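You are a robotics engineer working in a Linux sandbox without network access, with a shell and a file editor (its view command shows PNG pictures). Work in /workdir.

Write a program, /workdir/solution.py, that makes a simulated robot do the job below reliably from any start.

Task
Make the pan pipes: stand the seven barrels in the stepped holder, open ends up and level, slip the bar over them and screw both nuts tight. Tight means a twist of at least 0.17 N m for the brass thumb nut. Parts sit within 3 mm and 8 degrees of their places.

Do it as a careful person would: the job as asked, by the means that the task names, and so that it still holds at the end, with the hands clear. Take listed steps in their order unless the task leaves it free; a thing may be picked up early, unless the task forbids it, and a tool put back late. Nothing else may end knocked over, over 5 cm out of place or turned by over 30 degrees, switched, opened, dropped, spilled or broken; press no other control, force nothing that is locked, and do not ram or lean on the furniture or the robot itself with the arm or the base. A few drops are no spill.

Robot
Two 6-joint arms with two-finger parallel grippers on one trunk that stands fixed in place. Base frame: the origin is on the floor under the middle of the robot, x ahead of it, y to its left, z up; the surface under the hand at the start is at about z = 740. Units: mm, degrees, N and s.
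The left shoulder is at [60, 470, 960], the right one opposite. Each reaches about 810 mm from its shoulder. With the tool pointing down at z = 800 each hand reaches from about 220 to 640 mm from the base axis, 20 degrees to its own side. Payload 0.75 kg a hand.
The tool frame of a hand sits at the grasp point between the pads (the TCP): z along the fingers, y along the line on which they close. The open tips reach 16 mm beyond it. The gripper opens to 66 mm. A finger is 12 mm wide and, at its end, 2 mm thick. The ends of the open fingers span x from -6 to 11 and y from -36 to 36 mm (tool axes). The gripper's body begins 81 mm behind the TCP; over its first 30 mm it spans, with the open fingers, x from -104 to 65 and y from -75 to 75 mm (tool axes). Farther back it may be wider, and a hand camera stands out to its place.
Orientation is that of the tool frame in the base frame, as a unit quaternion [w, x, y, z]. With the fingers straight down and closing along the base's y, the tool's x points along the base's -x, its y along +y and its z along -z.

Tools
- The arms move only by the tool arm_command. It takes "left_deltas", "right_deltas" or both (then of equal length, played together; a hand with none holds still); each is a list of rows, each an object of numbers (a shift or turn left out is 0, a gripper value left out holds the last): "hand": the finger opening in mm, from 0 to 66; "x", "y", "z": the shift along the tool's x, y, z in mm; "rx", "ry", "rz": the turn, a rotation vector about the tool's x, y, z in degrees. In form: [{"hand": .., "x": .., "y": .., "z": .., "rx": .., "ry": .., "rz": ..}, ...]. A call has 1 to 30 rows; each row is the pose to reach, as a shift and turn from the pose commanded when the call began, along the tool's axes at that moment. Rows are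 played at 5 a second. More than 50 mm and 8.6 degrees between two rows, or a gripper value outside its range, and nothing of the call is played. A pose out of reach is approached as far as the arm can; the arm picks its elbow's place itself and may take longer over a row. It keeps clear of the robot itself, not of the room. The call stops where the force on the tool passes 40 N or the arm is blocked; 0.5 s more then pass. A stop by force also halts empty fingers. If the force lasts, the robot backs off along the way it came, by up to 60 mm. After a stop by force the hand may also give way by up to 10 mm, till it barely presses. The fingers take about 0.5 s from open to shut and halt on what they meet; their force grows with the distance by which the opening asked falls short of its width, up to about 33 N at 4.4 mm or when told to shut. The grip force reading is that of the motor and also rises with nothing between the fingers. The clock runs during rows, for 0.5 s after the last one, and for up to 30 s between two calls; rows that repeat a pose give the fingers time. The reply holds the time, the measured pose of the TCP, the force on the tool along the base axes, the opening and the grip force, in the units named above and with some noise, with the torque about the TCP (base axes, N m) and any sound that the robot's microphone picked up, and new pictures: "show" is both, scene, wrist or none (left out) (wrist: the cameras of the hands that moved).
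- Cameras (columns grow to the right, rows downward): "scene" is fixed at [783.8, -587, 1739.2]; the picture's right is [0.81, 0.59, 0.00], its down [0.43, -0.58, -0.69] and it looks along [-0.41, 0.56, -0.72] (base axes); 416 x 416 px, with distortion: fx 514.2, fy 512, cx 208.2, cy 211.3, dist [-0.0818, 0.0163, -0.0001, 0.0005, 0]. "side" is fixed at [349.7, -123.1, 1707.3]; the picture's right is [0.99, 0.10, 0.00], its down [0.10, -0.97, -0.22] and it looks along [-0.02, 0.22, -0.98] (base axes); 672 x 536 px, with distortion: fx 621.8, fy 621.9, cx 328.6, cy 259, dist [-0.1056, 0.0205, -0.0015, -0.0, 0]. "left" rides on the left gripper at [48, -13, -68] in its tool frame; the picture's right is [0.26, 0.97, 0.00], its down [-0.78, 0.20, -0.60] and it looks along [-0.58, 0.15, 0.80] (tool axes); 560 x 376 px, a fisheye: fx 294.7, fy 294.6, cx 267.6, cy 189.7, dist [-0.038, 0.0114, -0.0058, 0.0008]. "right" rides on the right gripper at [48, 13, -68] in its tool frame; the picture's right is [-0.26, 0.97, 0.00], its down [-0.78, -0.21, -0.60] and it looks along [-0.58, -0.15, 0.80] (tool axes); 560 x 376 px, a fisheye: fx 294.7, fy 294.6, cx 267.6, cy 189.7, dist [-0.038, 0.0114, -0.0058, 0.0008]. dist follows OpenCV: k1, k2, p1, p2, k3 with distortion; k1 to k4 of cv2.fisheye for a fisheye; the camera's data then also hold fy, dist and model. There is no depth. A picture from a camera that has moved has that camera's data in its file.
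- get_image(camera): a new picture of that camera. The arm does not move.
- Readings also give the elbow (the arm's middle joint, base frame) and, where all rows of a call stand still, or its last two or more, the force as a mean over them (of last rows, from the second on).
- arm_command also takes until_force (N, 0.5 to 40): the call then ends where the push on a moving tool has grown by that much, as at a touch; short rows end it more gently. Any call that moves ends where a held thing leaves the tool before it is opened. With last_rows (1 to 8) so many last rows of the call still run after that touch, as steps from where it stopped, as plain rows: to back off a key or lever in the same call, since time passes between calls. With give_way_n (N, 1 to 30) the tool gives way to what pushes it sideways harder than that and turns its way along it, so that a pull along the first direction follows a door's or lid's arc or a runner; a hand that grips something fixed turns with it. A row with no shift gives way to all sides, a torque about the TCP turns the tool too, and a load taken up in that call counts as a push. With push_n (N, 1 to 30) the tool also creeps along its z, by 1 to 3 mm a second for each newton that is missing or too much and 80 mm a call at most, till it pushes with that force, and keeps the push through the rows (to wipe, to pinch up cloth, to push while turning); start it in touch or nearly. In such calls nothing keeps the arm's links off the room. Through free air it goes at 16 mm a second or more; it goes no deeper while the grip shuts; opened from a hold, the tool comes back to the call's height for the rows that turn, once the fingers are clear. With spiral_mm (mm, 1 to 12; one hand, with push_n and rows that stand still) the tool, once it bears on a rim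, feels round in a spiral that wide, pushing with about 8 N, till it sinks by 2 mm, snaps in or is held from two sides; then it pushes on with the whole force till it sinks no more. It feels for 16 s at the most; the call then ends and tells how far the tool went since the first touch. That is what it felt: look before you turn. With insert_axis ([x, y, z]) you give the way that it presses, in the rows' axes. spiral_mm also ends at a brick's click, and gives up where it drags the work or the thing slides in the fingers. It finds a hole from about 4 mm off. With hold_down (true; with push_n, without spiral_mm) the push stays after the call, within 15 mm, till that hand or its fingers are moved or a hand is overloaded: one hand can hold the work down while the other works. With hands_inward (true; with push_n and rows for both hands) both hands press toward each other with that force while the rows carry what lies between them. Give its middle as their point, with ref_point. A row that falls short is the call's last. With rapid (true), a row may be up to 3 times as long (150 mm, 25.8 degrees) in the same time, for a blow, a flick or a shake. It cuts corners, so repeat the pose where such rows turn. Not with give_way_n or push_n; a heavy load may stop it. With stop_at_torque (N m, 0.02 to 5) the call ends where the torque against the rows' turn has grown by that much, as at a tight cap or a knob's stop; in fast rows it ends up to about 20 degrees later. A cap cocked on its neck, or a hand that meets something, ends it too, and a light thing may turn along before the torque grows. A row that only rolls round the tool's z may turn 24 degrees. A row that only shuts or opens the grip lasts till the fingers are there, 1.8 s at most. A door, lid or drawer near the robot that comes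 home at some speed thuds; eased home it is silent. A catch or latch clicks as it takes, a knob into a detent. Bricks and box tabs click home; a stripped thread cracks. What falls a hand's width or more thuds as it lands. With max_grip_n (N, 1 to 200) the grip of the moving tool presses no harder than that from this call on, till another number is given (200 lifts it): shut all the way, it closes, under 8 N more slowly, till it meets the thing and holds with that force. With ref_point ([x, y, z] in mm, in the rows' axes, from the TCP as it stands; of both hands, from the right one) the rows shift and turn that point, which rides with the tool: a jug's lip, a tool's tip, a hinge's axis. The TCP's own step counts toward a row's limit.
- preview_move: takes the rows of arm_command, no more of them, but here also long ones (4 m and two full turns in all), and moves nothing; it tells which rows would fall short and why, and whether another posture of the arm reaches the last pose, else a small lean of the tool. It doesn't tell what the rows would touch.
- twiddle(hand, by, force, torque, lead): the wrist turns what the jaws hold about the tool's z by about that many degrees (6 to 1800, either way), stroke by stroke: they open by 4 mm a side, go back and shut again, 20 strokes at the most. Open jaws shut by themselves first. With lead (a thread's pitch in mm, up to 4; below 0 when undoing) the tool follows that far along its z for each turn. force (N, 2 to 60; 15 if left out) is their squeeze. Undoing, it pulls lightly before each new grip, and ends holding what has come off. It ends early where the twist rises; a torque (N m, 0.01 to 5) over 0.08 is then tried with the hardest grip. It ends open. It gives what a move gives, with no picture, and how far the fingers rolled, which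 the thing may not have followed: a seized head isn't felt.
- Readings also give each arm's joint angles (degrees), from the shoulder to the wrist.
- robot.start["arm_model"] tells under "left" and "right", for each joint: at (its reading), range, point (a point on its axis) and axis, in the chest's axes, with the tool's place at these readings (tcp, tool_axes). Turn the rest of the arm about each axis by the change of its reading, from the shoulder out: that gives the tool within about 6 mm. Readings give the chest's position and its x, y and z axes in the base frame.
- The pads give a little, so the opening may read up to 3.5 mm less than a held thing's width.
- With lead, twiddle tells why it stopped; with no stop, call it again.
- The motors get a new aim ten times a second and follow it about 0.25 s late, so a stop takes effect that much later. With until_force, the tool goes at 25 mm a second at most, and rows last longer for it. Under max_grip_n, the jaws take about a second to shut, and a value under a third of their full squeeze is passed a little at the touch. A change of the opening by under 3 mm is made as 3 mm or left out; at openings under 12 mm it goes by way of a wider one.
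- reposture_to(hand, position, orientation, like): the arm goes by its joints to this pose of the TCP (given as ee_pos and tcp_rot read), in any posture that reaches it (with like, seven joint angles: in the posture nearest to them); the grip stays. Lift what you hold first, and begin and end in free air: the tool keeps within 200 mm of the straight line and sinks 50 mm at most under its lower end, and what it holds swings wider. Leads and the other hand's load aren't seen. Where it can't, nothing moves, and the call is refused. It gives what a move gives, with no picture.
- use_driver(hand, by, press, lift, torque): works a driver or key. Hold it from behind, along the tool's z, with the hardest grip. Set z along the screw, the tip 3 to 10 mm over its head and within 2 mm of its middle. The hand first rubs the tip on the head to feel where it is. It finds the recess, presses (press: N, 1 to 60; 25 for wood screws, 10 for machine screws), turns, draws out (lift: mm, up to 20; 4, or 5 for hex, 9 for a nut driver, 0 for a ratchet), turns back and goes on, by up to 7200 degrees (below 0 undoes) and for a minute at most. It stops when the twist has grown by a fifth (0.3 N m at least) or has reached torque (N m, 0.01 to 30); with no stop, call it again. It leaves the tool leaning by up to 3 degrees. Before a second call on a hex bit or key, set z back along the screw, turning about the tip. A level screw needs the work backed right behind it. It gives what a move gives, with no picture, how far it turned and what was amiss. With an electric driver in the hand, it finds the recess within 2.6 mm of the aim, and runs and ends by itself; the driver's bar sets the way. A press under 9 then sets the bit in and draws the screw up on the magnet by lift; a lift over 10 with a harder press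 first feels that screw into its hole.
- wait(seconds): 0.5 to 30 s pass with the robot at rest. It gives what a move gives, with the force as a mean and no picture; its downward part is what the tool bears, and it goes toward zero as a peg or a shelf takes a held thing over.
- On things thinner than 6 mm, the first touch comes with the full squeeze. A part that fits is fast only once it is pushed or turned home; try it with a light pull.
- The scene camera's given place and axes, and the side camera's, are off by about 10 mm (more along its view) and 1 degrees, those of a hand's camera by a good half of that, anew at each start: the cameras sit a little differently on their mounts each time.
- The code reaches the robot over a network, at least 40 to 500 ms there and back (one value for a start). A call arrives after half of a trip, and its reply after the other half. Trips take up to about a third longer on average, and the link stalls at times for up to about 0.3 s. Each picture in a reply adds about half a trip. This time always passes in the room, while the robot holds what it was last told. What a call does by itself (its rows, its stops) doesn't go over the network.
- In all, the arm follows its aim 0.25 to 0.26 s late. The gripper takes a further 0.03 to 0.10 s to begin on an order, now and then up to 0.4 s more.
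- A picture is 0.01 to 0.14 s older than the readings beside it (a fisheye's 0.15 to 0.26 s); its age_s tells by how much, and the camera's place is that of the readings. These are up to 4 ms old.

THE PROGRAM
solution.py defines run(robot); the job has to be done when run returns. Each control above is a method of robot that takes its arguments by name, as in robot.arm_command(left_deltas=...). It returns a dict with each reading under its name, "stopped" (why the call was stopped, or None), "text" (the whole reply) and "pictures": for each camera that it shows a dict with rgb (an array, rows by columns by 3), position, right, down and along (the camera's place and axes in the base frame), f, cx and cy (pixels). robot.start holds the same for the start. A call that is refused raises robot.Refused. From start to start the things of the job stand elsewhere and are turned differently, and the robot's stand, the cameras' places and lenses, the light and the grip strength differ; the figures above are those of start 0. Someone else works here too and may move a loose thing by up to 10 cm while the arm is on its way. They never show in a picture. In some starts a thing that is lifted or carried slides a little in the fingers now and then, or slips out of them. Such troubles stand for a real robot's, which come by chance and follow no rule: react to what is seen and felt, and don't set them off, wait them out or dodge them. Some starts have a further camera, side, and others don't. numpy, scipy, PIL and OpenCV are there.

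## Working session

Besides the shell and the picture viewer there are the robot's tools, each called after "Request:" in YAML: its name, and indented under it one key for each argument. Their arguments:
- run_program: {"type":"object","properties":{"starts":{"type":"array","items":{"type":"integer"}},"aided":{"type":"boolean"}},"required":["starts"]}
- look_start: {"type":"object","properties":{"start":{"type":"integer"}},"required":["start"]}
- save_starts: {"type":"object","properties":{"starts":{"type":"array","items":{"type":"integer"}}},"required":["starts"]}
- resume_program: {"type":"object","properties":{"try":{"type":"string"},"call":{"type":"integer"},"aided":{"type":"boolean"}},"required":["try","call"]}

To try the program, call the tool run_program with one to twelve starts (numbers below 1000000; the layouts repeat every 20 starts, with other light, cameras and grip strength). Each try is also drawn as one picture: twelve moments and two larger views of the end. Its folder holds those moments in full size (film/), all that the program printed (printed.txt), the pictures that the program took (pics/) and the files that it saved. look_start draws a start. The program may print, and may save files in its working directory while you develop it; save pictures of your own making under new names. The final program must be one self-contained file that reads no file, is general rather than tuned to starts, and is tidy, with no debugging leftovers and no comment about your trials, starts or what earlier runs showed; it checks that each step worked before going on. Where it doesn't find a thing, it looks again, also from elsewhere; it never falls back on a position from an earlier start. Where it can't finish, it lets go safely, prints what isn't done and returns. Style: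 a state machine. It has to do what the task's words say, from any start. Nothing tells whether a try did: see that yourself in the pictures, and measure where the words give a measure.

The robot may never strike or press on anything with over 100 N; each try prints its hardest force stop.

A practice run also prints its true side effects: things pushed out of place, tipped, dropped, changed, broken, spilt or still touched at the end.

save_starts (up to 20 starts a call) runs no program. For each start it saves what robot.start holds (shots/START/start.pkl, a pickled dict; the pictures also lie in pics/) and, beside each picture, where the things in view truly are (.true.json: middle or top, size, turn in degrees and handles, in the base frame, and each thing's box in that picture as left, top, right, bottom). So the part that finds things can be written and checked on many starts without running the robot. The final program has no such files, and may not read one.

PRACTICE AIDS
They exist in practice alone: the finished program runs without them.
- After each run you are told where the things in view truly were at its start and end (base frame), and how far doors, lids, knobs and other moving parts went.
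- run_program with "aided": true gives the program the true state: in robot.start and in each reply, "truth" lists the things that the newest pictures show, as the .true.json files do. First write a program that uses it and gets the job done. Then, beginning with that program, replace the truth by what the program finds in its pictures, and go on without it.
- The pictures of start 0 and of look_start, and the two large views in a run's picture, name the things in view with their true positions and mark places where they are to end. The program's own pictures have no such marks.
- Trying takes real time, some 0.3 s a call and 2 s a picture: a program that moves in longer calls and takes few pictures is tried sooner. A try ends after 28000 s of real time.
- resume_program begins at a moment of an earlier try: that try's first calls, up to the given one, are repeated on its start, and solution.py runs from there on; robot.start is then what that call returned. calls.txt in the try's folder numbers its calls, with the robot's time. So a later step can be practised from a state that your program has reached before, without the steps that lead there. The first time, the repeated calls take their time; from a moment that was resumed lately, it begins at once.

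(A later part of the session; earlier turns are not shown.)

View /workdir/v/a.png

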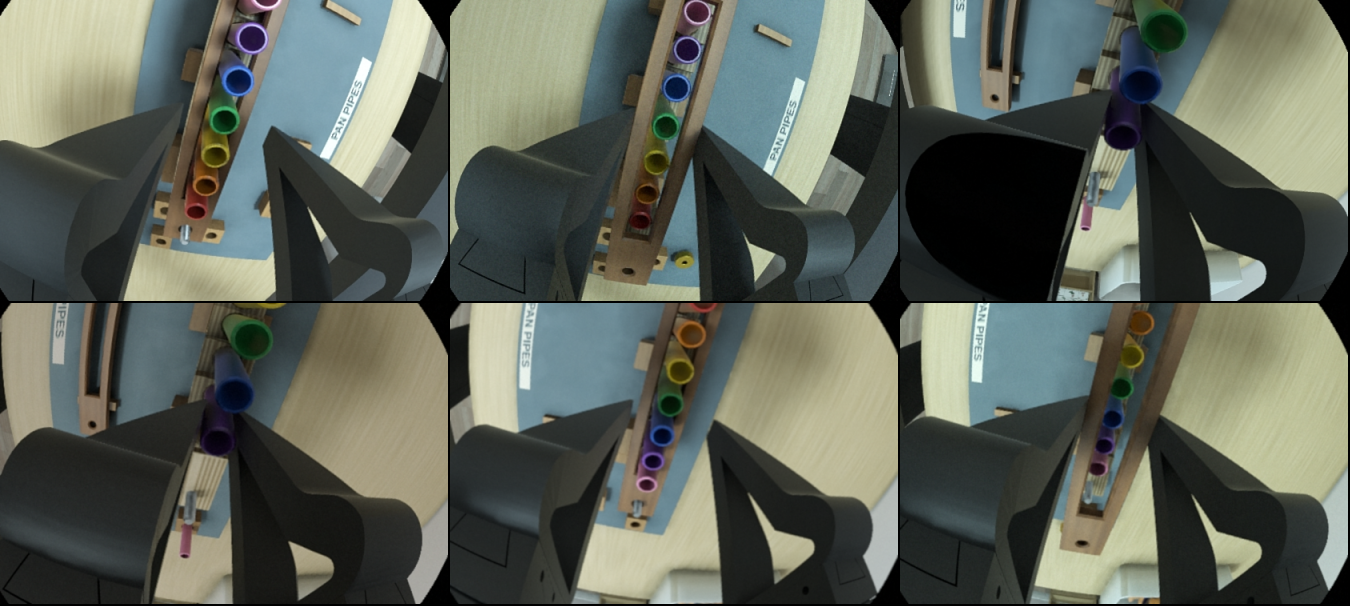

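Request:
run_program:
  starts: [329,359,262,285,308,164]
  aided: true

```text
start 329: the program ran to its end; ended at 1850 s after 687 calls; force stops 0; side effects: none; picture: runs/033_start329/film.png
truly, at the start (base frame, mm): red felt pen barrel middle [458.0, 255.0, 806.0], turned -90.0 degrees; orange felt pen barrel middle [398.0, -95.0, 800.0], turned -90.0 degrees; yellow felt pen barrel middle [458.0, -65.0, 794.0], turned -90.0 degrees; green felt pen barrel middle [458.0, 315.0, 792.0], turned -90.0 degrees; blue felt pen barrel middle [338.0, 225.0, 788.0], turned -90.0 degrees; purple felt pen barrel middle [398.0, 285.0, 784.0], turned -90.0 degrees; pink felt pen barrel middle [458.0, -125.0, 780.0], turned -90.0 degrees; slotted brown bar middle [348.0, 75.0, 763.0], turned -90.0 degrees; brass thumb nut middle [290.0, 248.0, 758.0], turned -175.0 degrees; brass thumb nut middle [321.0, -154.0, 758.0], turned -110.0 degrees; stepped pipe holder middle [443.0, 95.0, 806.0], turned -90.0 degrees; pan pipes kit board middle [398.0, 95.0, 758.0], turned -90.0 degrees
truly, at the end (base frame, mm): red felt pen barrel middle [443.0, 145.0, 814.0], turned -82.0 degrees; orange felt pen barrel middle [443.0, 128.0, 820.0], turned -117.0 degrees; yellow felt pen barrel middle [443.0, 111.0, 826.0], turned -136.0 degrees; green felt pen barrel middle [443.0, 94.0, 828.0], turned 105.0 degrees; blue felt pen barrel middle [443.0, 77.0, 832.0], turned 15.0 degrees; purple felt pen barrel middle [443.0, 60.0, 836.0], turned -105.0 degrees; pink felt pen barrel middle [443.0, 44.0, 840.0], turned -138.0 degrees; slotted brown bar middle [443.0, 94.0, 846.0], turned -90.0 degrees; brass thumb nut middle [443.0, 183.0, 857.0], turned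 -106.0 degrees; brass thumb nut middle [443.0, 7.0, 857.0], turned 18.0 degrees
...........................................................
............................................................
............................................................
............................................................
............................................................
............................................................
............................................................
............................................................
............................................................
............................................................
............................................................
............................................................
............................................................
............................................................
............................................................
............................................................
............................................................
............................................................
............................................................
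............................................................
............................................................
............................................................
............................................................
............................................................
............................................................
............................................................
............................................................
............................................................
............................................................
............................................................
............................................................
............................................................
............................................................
............................................................
............................................................
............................................................
............................................................
............................................................
............................................................
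............................................................
............................................................

start 359: the program ran to its end; ended at 1672 s after 583 calls; force stops 0; side effects: none; picture: runs/033_start359/film.png
truly, at the start (base frame, mm): red felt pen barrel middle [458.0, 305.0, 806.0], turned -90.0 degrees; orange felt pen barrel middle [398.0, -45.0, 800.0], turned -90.0 degrees; yellow felt pen barrel middle [458.0, -15.0, 794.0], turned -90.0 degrees; green felt pen barrel middle [458.0, 365.0, 792.0], turned -90.0 degrees; blue felt pen barrel middle [338.0, 275.0, 788.0], turned -90.0 degrees; purple felt pen barrel middle [398.0, 335.0, 784.0], turned -90.0 degrees; pink felt pen barrel middle [458.0, -75.0, 780.0], turned -90.0 degrees; slotted brown bar middle [348.0, 125.0, 763.0], turned -90.0 degrees; brass thumb nut middle [328.0, 345.0, 758.0], turned 90.0 degrees; brass thumb nut middle [437.0, -137.0, 747.0], turned -165.0 degrees; stepped pipe holder middle [443.0, 145.0, 806.0], turned -90.0 degrees; pan pipes kit board middle [398.0, 145.0, 758.0], turned -90.0 degrees
truly, at the end (base frame, mm): red felt pen barrel middle [444.0, 196.0, 814.0], turned -30.0 degrees; orange felt pen barrel middle [443.0, 179.0, 820.0], turned 60.0 degrees; yellow felt pen barrel middle [443.0, 162.0, 826.0], turned -135.0 degrees; green felt pen barrel middle [443.0, 145.0, 828.0], turned 105.0 degrees; blue felt pen barrel middle [443.0, 128.0, 832.0], turned -15.0 degrees; purple felt pen barrel middle [443.0, 111.0, 836.0], turned -122.0 degrees; pink felt pen barrel middle [443.0, 94.0, 840.0], turned -105.0 degrees; slotted brown bar middle [443.0, 144.0, 846.0], turned -90.0 degrees; brass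 thumb nut middle [443.0, 233.0, 857.0], turned 25.0 degrees; brass thumb nut middle [443.0, 57.0, 857.0], turned 126.0 degrees; stepped pipe holder middle [443.0, 145.0, 806.0], turned -90.0 degrees
...........................................................
............................................................
............................................................
............................................................
............................................................
............................................................
............................................................
............................................................
............................................................
............................................................
............................................................
............................................................
............................................................
............................................................
............................................................
............................................................
............................................................
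............................................................
............................................................
............................................................
............................................................
............................................................
............................................................
............................................................
............................................................
............................................................
............................................................
............................................................
............................................................
............................................................
............................................................
............................................................
............................................................
............................................................
............................................................
............................................................
............................................................
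............................................................
............................................................
............................................................
............................................................

start 262: the program ran to its end; ended at 1905 s after 673 calls; force stops 0; side effects: none; picture: runs/033_start262/film.png
truly, at the start (base frame, mm): red felt pen barrel middle [508.0, 205.0, 806.0], turned -90.0 degrees; orange felt pen barrel middle [448.0, -145.0, 800.0], turned -90.0 degrees; yellow felt pen barrel middle [508.0, -115.0, 794.0], turned -90.0 degrees; green felt pen barrel middle [508.0, 265.0, 792.0], turned -90.0 degrees; blue felt pen barrel middle [388.0, 175.0, 788.0], turned -90.0 degrees; purple felt pen barrel middle [448.0, 235.0, 784.0], turned -90.0 degrees; pink felt pen barrel middle [508.0, -175.0, 780.0], turned -90.0 degrees; slotted brown bar middle [398.0, 25.0, 763.0], turned -90.0 degrees; brass thumb nut middle [409.0, 233.0, 758.0], turned 81.0 degrees; brass thumb nut middle [502.0, -275.0, 747.0], turned 123.0 degrees; stepped pipe holder middle [493.0, 45.0, 806.0], turned -90.0 degrees; pan pipes kit board middle [448.0, 45.0, 758.0], turned -90.0 degrees
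truly, at the end (base frame, mm): red felt pen barrel middle [493.0, 96.0, 814.0], turned 1.0 degrees; orange felt pen barrel middle [493.0, 79.0, 820.0], turned -135.0 degrees; yellow felt pen barrel middle [493.0, 62.0, 826.0], turned -106.0 degrees; green felt pen barrel middle [493.0, 45.0, 828.0], turned -76.0 degrees; blue felt pen barrel middle [493.0, 28.0, 832.0], turned -76.0 degrees; purple felt pen barrel middle [493.0, 11.0, 836.0], turned -24.0 degrees; pink felt pen barrel middle [493.0, -6.0, 840.0], turned -110.0 degrees; slotted brown bar middle [493.0, 45.0, 846.0], turned -90.0 degrees; brass thumb nut middle [493.0, 133.0, 857.0], turned -18.0 degrees; brass thumb nut middle [493.0, -43.0, 857.0], turned -112.0 degrees
...........................................................
............................................................
............................................................
............................................................
............................................................
............................................................
............................................................
............................................................
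............................................................
............................................................
............................................................
............................................................
............................................................
............................................................
............................................................
............................................................
............................................................
............................................................
............................................................
............................................................
............................................................
............................................................
............................................................
............................................................
............................................................
............................................................
............................................................
............................................................
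............................................................
............................................................
............................................................
............................................................
............................................................
............................................................
............................................................
............................................................
............................................................
............................................................
............................................................
............................................................
............................................................

start 285: the program ran to its end; ended at 1603 s after 567 calls; force stops 0; side effects: none; picture: runs/033_start285/film.png
truly, at the start (base frame, mm): red felt pen barrel middle [408.0, 205.0, 806.0], turned -90.0 degrees; orange felt pen barrel middle [348.0, -145.0, 800.0], turned -90.0 degrees; yellow felt pen barrel middle [408.0, -115.0, 794.0], turned -90.0 degrees; green felt pen barrel middle [408.0, 265.0, 792.0], turned -90.0 degrees; blue felt pen barrel middle [288.0, 175.0, 788.0], turned -90.0 degrees; purple felt pen barrel middle [348.0, 235.0, 784.0], turned -90.0 degrees; pink felt pen barrel middle [408.0, -175.0, 780.0], turned -90.0 degrees; slotted brown bar middle [298.0, 25.0, 763.0], turned -90.0 degrees; brass thumb nut middle [291.0, 245.0, 758.0], turned -12.0 degrees; brass thumb nut middle [308.0, -203.0, 758.0], turned 36.0 degrees; stepped pipe holder middle [393.0, 45.0, 806.0], turned -90.0 degrees; pan pipes kit board middle [348.0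, 45.0, 758.0], turned -90.0 degrees
truly, at the end (base frame, mm): red felt pen barrel middle [394.0, 95.0, 814.0], turned -90.0 degrees; orange felt pen barrel middle [393.0, 78.0, 820.0], turned 179.0 degrees; yellow felt pen barrel middle [393.0, 61.0, 826.0], turned -149.0 degrees; green felt pen barrel middle [393.0, 44.0, 828.0], turned -92.0 degrees; blue felt pen barrel middle [393.0, 27.0, 832.0], turned -15.0 degrees; purple felt pen barrel middle [393.0, 10.0, 836.0], turned -116.0 degrees; pink felt pen barrel middle [393.0, -7.0, 840.0], turned -135.0 degrees; slotted brown bar middle [392.0, 44.0, 846.0], turned -90.0 degrees; brass thumb nut middle [394.0, 133.0, 857.0], turned 22.0 degrees; brass thumb nut middle [393.0, -43.0, 857.0], turned -65.0 degrees; orange t-shirt middle [644.0, -444.0, 776.0], its own corners (two of the hem, then the upper outer ends) [[648.0, -523.0, 745.0], [640.0, -451.0, 745.0], [742.0, -395.0, 745.0], [567.0, -499.0, 745.0]], the middle of its top edge [667.0, -360.0, 749.0], 20% lying open; white washing tub middle [653.0, -447.0, 780.0], turned 0.0 degrees
...........................................................
............................................................
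............................................................
............................................................
............................................................
............................................................
............................................................
............................................................
............................................................
............................................................
............................................................
............................................................
............................................................
............................................................
............................................................
............................................................
............................................................
............................................................
............................................................
............................................................
............................................................
............................................................
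............................................................
............................................................
............................................................
............................................................
............................................................
............................................................
............................................................
............................................................
............................................................
............................................................
............................................................
............................................................
............................................................
............................................................
............................................................
............................................................
............................................................
............................................................
............................................................

start 308: the program ran to its end; ended at 2295 s after 783 calls; force stops 0; side effects: none; picture: runs/033_start308/film.png
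truly, at the start (base frame, mm): red felt pen barrel middle [458.0, 305.0, 806.0], turned -90.0 degrees; orange felt pen barrel middle [398.0, -45.0, 800.0], turned -90.0 degrees; yellow felt pen barrel middle [458.0, -15.0, 794.0], turned -90.0 degrees; green felt pen barrel middle [458.0, 365.0, 792.0], turned -90.0 degrees; blue felt pen barrel middle [338.0, 275.0, 788.0], turned -90.0 degrees; purple felt pen barrel middle [398.0, 335.0, 784.0], turned -90.0 degrees; pink felt pen barrel middle [458.0, -75.0, 780.0], turned -90.0 degrees; slotted brown bar middle [348.0, 125.0, 763.0], turned -90.0 degrees; brass thumb nut middle [322.0, 325.0, 758.0], turned -87.0 degrees; brass thumb nut middle [363.0, -84.0, 758.0], turned -2.0 degrees; stepped pipe holder middle [443.0, 145.0, 806.0], turned -90.0 degrees; pan pipes kit board middle [398.0, 145.0, 758.0], turned -90.0 degrees
truly, at the end (base frame, mm): red felt pen barrel middle [443.0, 197.0, 814.0], turned 91.0 degrees; orange felt pen barrel middle [443.0, 179.0, 820.0], turned 15.0 degrees; yellow felt pen barrel middle [443.0, 162.0, 826.0], turned -134.0 degrees; green felt pen barrel middle [443.0, 146.0, 828.0], turned 135.0 degrees; blue felt pen barrel middle [443.0, 129.0, 832.0], turned -105.0 degrees; purple felt pen barrel middle [443.0, 112.0, 836.0], turned 165.0 degrees; pink felt pen barrel middle [443.0, 95.0, 840.0], turned -105.0 degrees; slotted brown bar middle [444.0, 146.0, 846.0], turned -90.0 degrees; brass thumb nut middle [443.0, 233.0, 857.0], turned 117.0 degrees; brass thumb nut middle [443.0, 57.0, 857.0], turned 75.0 degrees; stepped pipe holder middle [443.0, 145.0, 806.0], turned -90.0 degrees
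...........................................................
............................................................
............................................................
............................................................
............................................................
............................................................
............................................................
............................................................
............................................................
............................................................
............................................................
............................................................
............................................................
............................................................
............................................................
............................................................
............................................................
............................................................
............................................................
............................................................
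............................................................
............................................................
............................................................
............................................................
............................................................
............................................................
............................................................
............................................................
............................................................
............................................................
............................................................
............................................................
............................................................
............................................................
............................................................
............................................................
............................................................
............................................................
............................................................
............................................................
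............................................................

start 164: the program ran to its end; ended at 1621 s after 582 calls; force stops 0; side effects: none; picture: runs/033_start164/film.png
truly, at the start (base frame, mm): red felt pen barrel middle [458.0, 305.0, 806.0], turned -90.0 degrees; orange felt pen barrel middle [398.0, -45.0, 800.0], turned -90.0 degrees; yellow felt pen barrel middle [458.0, -15.0, 794.0], turned -90.0 degrees; green felt pen barrel middle [458.0, 365.0, 792.0], turned -90.0 degrees; blue felt pen barrel middle [338.0, 275.0, 788.0], turned -90.0 degrees; purple felt pen barrel middle [398.0, 335.0, 784.0], turned -90.0 degrees; pink felt pen barrel middle [458.0, -75.0, 780.0], turned -90.0 degrees; slotted brown bar middle [348.0, 125.0, 763.0], turned -90.0 degrees; brass thumb nut middle [328.0, 345.0, 758.0], turned 90.0 degrees; brass thumb nut middle [378.0, -152.0, 747.0], turned -64.0 degrees; stepped pipe holder middle [443.0, 145.0, 806.0], turned -90.0 degrees; pan pipes kit board middle [398.0, 145.0, 758.0], turned -90.0 degrees
truly, at the end (base frame, mm): red felt pen barrel middle [443.0, 197.0, 814.0], turned 58.0 degrees; orange felt pen barrel middle [443.0, 180.0, 820.0], turned 60.0 degrees; yellow felt pen barrel middle [443.0, 163.0, 826.0], turned 45.0 degrees; green felt pen barrel middle [443.0, 146.0, 828.0], turned -75.0 degrees; blue felt pen barrel middle [443.0, 129.0, 832.0], turned -165.0 degrees; purple felt pen barrel middle [443.0, 112.0, 836.0], turned -94.0 degrees; pink felt pen barrel middle [442.0, 95.0, 840.0], turned -109.0 degrees; slotted brown bar middle [443.0, 144.0, 846.0], turned -90.0 degrees; brass thumb nut middle [443.0, 233.0, 857.0], turned 156.0 degrees; brass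 thumb nut middle [443.0, 57.0, 857.0], turned -177.0 degrees; stepped pipe holder middle [443.0, 145.0, 806.0], turned -90.0 degrees; pan pipes kit board middle [398.0, 145.0, 758.0], turned -90.0 degrees
...........................................................
............................................................
............................................................
............................................................
............................................................
............................................................
............................................................
............................................................
............................................................
............................................................
............................................................
............................................................
............................................................
............................................................
............................................................
............................................................
............................................................
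............................................................
............................................................
............................................................
............................................................
............................................................
............................................................
............................................................
............................................................
............................................................
............................................................
............................................................
............................................................
............................................................
............................................................
............................................................
............................................................
............................................................
............................................................
............................................................
............................................................
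............................................................
............................................................
............................................................
............................................................
```

```bash
cd /workdir && ls && ls -d *033* */*033* 2>/dev/null | head -20; cat tmp/sum.sh; cat tmp/cum.py; diff -q solution.py old/final_031.py; wc solution.py old/final_031.py
```

```text
dump.py
exp
mk.sh
old
pics
runs
shots
solution.py
src
start0
tmp
up.py
v
runs/033_start164
runs/033_start262
runs/033_start285
runs/033_start308
runs/033_start329
runs/033_start359
#!/bin/bash
# short trace
for r in "$@"; do echo "#### $r"; grep -v "^\.\.\." runs/$r/printed.txt | grep -v '^  look\|^      \|^== \(recover\|carry\|insert\|spin\|tighten\|pick\|search\|reach\)' | cut -c1-150 | uniq -c | sed 's/^ *//' ; done
exec(open('/workdir/exp/lib.py').read())
for r in sys.argv[1:]:
    try: L=unstream(f'/workdir/runs/{r}/log.pkl')
    except Exception as e: print(r,e); continue
    tr=L[0][2].get('truth')
    if not tr: print(r,'unaided'); continue
    h=np.array([t for t in tr if 'holder' in t['name']][0]['centre'],float)
    for sgn in (1,-1):
        seq=[]
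        for i,(n,k,o) in enumerate(L):
            for t in o.get('truth') or []:
                c=np.array(t['centre'])
                if 'nut' in t['name'] and np.hypot(*(c-h-(0,88*sgn,0))[:2])<9 and 855<c[2]<864.5:
                    side='left' if 'left_deltas' in k else 'right'
                    tq=None
                    if side+'_moment' in o:
                        w,x,y,z=o[side+'_tcp_rot']; R=Rotation.from_quat([x,y,z,w]).as_matrix(); tq=-R[:,2]@o[side+'_moment']
                    seq.append((i,t['yaw'],c[2],tq,o.get(side+'_grip_width'),o.get(side+'_grip_force'),o.get('stopped')))
        if not seq: continue
        cum=0; out=[]; 
        for a,b in zip(seq,seq[1:]):
            d=(a[1]-b[1]+90)%360-90; cum+=d
            if b[4] and b[4]<26 and cum>1850: out.append(f"{cum:.0f}[{b[1]:.0f}]:{b[3]:.2f}{'S' if b[6] else ''}")
        print(r,sgn,'yaw0',seq[0][1],'z0',seq[0][2],'grip',max(s[5] or 0 for s in seq),'total',cum,' '.join(out))
Files solution.py and old/final_031.py differ
  1918  11174  96203 solution.py
  1792  10594  88329 old/final_031.py
  3710  21768 184532 total
```

```bash
cd /workdir && cp solution.py old/dev_033.py && cp old/final_031.py solution.py && python3 tmp/cum.py 033_start164 033_start262 033_start285 033_start308 033_start329 033_start359 | cut -c1-520
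```

```text
033_start164 1 yaw0 180.0 z0 864.0 grip 27.6 total 2184.0 1864[116]:0.10 1949[31]:0.04 1949[31]:0.03 2069[-89]:0.10 2113[-133]:0.10 2113[-133]:-0.07 2148[-168]:0.11 2148[-168]:-0.00 2177[163]:0.18 2177[163]:0.03 2182[158]:0.35 2182[158]:-0.05 2182[158]:-0.16S 2183[157]:0.20 2183[157]:-0.02 2183[157]:-0.15S 2184[156]:0.16 2183[157]:-0.04 2184[156]:-0.12S 2184[156]:0.21 2184[156]:0.03 2184[156]:0.07 2184[156]:0.03 2184[156]:0.07 2184[156]:0.01 2184[156]:-0.00 2184[156]:-0.02 2184[156]:0.00 2184[156]:-0.07 2184[156]:-
033_start164 -1 yaw0 -153.0 z0 863.0 grip 27.6 total 2184.0 1917[90]:0.07 2037[-30]:0.07 2097[-90]:0.08 2097[-90]:0.07 2133[-126]:0.09 2133[-126]:-0.05 2167[-160]:0.17 2167[-160]:-0.04 2175[-168]:-0.13S 2182[-175]:0.33 2182[-175]:0.01 2183[-176]:-0.13S 2183[-176]:0.14 2183[-176]:0.02 2183[-176]:-0.21S 2184[-177]:0.19
033_start262 1 yaw0 5.0 z0 863.0 grip 23.8 total 2183.0 1963[-158]:0.07 2084[81]:0.09 2103[62]:0.07 2103[62]:0.09 2139[26]:0.08 2139[26]:-0.01 2173[-8]:-0.00S 2182[-17]:0.26 2182[-17]:-0.00 2182[-17]:-0.25S 2183[-18]:0.22 2183[-18]:-0.06 2183[-18]:-0.08S 2184[-19]:0.20 2184[-19]:0.02 2184[-19]:-0.03 2184[-19]:-0.10 2184[-19]:-0.07 2184[-19]:-0.04 2184[-19]:-0.06 2184[-19]:-0.04 2184[-19]:0.01 2184[-19]:-0.08 2184[-19]:0.01 2184[-19]:-0.02 2184[-19]:-0.09 2184[-19]:-0.00 2183[-18]:0.06 2183[-18]:-0.02 2184[-19]:0.09
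033_start262 -1 yaw0 -88.0 z0 863.0 grip 23.6 total 2184.0 1893[179]:0.13 1893[179]:-0.03 1989[83]:0.11 1989[83]:-0.06 2088[-16]:0.04 2088[-16]:-0.01 2122[-50]:0.10 2121[-49]:0.07 2156[-84]:0.11 2156[-84]:-0.03 2175[-103]:-0.00S 2182[-110]:0.33 2182[-110]:0.07 2182[-110]:-0.10S 2183[-111]:0.19 2183[-111]:-0.05 2183[-111]:-0.08S 2184[-112]:0.20
033_start285 1 yaw0 47.0 z0 863.0 grip 33.8 total 2185.0 1907[-60]:0.08 2026[-179]:0.09 2087[120]:0.08 2087[120]:-0.02 2124[83]:0.09 2122[85]:-0.09 2157[50]:0.12 2157[50]:0.10 2182[25]:0.47 2182[25]:-0.01 2181[26]:-0.18S 2183[24]:0.23 2183[24]:-0.04 2183[24]:-0.11S 2184[23]:0.18 2184[23]:0.01 2184[23]:-0.06S 2185[22]:0.15 2185[22]:0.01 2185[22]:-0.01 2185[22]:0.03 2185[22]:0.03 2185[22]:-0.05 2185[22]:-0.03 2185[22]:0.05 2185[22]:0.05 2185[22]:0.06 2185[22]:0.03 2184[23]:0.03 2184[23]:0.09 2184[23]:0.09 2185[22]:0.
033_start285 -1 yaw0 -40.0 z0 864.0 grip 33.7 total 2185.0 1904[-144]:0.07 1996[124]:0.07 1995[125]:-0.01 2110[10]:0.06 2111[9]:-0.04 2148[-28]:0.09 2148[-28]:-0.08 2176[-56]:-0.16S 2183[-63]:0.28 2183[-63]:0.07 2183[-63]:-0.10S 2184[-64]:0.12 2184[-64]:-0.08 2184[-64]:-0.14S 2185[-65]:0.19
033_start308 1 yaw0 137.0 z0 863.0 grip 20.7 total 2180.0 1874[63]:0.08 1874[63]:0.01 1994[-57]:0.09 2109[-172]:0.03 2108[-171]:0.03 2144[153]:0.05 2144[153]:0.02 2173[124]:0.22 2173[124]:-0.10 2177[120]:-0.15S 2179[118]:0.22 2179[118]:0.02 2180[117]:-0.12S 2180[117]:0.15 2180[117]:-0.07 2180[117]:-0.15S 2180[117]:0.13 2180[117]:-0.10 2180[117]:0.06 2180[117]:-0.05 2180[117]:0.05 2180[117]:0.01 2180[117]:-0.10 2180[117]:0.08 2180[117]:0.07 2180[117]:0.07 2180[117]:0.06 2180[117]:0.06 2180[117]:0.09 2180[117]:0.03 2
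033_start308 -1 yaw0 103.0 z0 864.0 grip 20.6 total 2188.0 1906[-3]:0.10 2026[-123]:0.10 2086[177]:0.10 2087[176]:0.05 2123[140]:0.06 2123[140]:0.03 2159[104]:0.10 2158[105]:-0.11 2178[85]:-0.14S 2178[85]:0.06 2178[85]:0.09 2180[83]:0.30 2180[83]:0.05 2180[83]:-0.15S 2181[82]:0.20 2181[82]:0.07 2181[82]:-0.12S 2181[82]:0.15 2181[82]:0.04 2182[81]:0.34 2183[80]:0.06 2184[79]:0.28 2184[79]:0.02 2184[79]:-0.10S 2185[78]:0.22 2185[78]:0.00 2185[78]:-0.00S 2185[78]:0.17 2185[78]:0.00 2186[77]:0.26 2186[77]:-0.06 2186[77
033_start329 1 yaw0 -84.0 z0 864.0 grip 26.7 total 2182.0 1856[-140]:0.06 1884[-168]:0.13 1885[-169]:0.06 2006[70]:0.04 2118[-42]:0.09 2118[-42]:-0.07 2153[-77]:0.13 2153[-77]:0.04 2174[-98]:0.36 2174[-98]:-0.03 2175[-99]:-0.13S 2179[-103]:0.22 2179[-103]:0.03 2180[-104]:-0.11S 2180[-104]:0.17 2180[-104]:0.10 2181[-105]:0.13 2181[-105]:0.01 2182[-106]:-0.11S 2182[-106]:0.18 2182[-106]:0.00 2182[-106]:-0.08S 2183[-107]:0.17 2183[-107]:-0.02 2183[-107]:0.06 2183[-107]:0.07 2183[-107]:-0.07 2183[-107]:-0.07 2183[-107]
033_start329 -1 yaw0 41.0 z0 863.0 grip 26.6 total 2183.0 1936[-95]:0.07 1949[-108]:0.03 1949[-108]:-0.07 2065[136]:0.08 2073[128]:0.07 2074[127]:0.06 2111[90]:0.05 2111[90]:-0.09 2146[55]:0.07 2146[55]:0.04 2175[26]:0.23 2175[26]:-0.05 2176[25]:-0.06S 2180[21]:0.17 2180[21]:-0.02 2181[20]:-0.03S 2182[19]:0.10 2182[19]:-0.08 2182[19]:-0.12S 2183[18]:0.09
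033_start359 1 yaw0 50.0 z0 864.0 grip 33.6 total 2185.0 1900[-50]:0.09 1900[-50]:0.05 2019[-169]:0.06 2111[99]:0.06 2111[99]:0.02 2149[61]:0.08 2149[61]:0.05 2179[31]:0.02S 2183[27]:0.25 2183[27]:-0.10 2184[26]:-0.13S 2184[26]:0.20 2184[26]:0.08 2185[25]:0.01S 2185[25]:0.17 2185[25]:-0.03 2185[25]:0.03 2185[25]:0.04 2185[25]:0.03 2185[25]:-0.01 2185[25]:-0.03 2185[25]:-0.04 2185[25]:0.00 2185[25]:-0.04 2185[25]:0.04 2185[25]:-0.07 2185[25]:0.06 2185[25]:0.01 2185[25]:0.04 2185[25]:0.05 2185[25]:-0.04 2185[25]:-0.0
033_start359 -1 yaw0 149.0 z0 863.0 grip 33.5 total 2183.0 1936[13]:0.09 2057[-108]:0.06 2077[-128]:0.07 2077[-128]:-0.03 2113[-164]:0.11 2113[-164]:-0.10 2149[160]:0.11 2149[160]:-0.06 2173[136]:-0.11S 2179[130]:0.23 2179[130]:-0.02 2179[130]:-0.17S 2179[130]:0.09 2179[130]:0.05 2181[128]:-0.15S 2183[126]:0.21
```

```bash
cd /workdir && tmp/sum.sh 033_start329 033_start359 | cut -c1-170 | head -190
```

```text
#### 033_start329
1 == wake None call 0 t 0 real 0
1 == survey None call 2 t 9 real 5
1 == inspect bar call 203 t 475 real 471
1    !stopped 386 stopped in row 5 (left hand): the torque grew by the amount asked; the commanded pose is now the measured one
1    !stopped 395 stopped in row 7 (left hand): the torque grew by the amount asked; the commanded pose is now the measured one
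1    !stopped 412 stopped in row 8 (left hand): the torque grew by the amount asked; the commanded pose is now the measured one
1    !stopped 421 stopped in row 8 (left hand): the torque grew by the amount asked; the commanded pose is now the measured one
1 left nut: tight; 3 strokes met 0.18 N m, after 6.5 turns
1    !stopped 665 stopped in row 5 (left hand): the torque grew by the amount asked; the commanded pose is now the measured one
1    !stopped 674 stopped in row 8 (left hand): the torque grew by the amount asked; the commanded pose is now the measured one
1    !stopped 683 stopped in row 9 (left hand): the torque grew by the amount asked; the commanded pose is now the measured one
1 right nut: tight; 3 strokes met 0.18 N m, after 6.4 turns
1 == leave right nut call 686 t 1843 real 1743
1 The pan pipes are made.
1 END t 1849.8 calls 687 real 1747
#### 033_start359
1 == wake None call 0 t 0 real 0
1 == survey None call 3 t 10 real 6
1 == inspect bar call 199 t 466 real 451
1 left nut: it is not where it should be
1    !stopped 373 stopped in row 18 (left hand): the torque grew by the amount asked; the commanded pose is now the measured one
1    !stopped 382 stopped in row 5 (left hand): the torque grew by the amount asked; the commanded pose is now the measured one
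1    !stopped 391 stopped in row 6 (left hand): the torque grew by the amount asked; the commanded pose is now the measured one
1 left nut: tight; 3 strokes met 0.18 N m, after 6.3 turns
1    !stopped 557 stopped in row 13 (left hand): the torque grew by the amount asked; the commanded pose is now the measured one
1    !stopped 567 stopped in row 3 (left hand): the torque grew by the amount asked; the commanded pose is now the measured one
1    !stopped 577 stopped in row 15 (left hand): the torque grew by the amount asked; the commanded pose is now the measured one
1 right nut: tight; 3 strokes met 0.18 N m, after 6.3 turns
1 == leave right nut call 580 t 1663 real 1562
1 The pan pipes are made.
1 END t 1671.7 calls 583 real 1567
```

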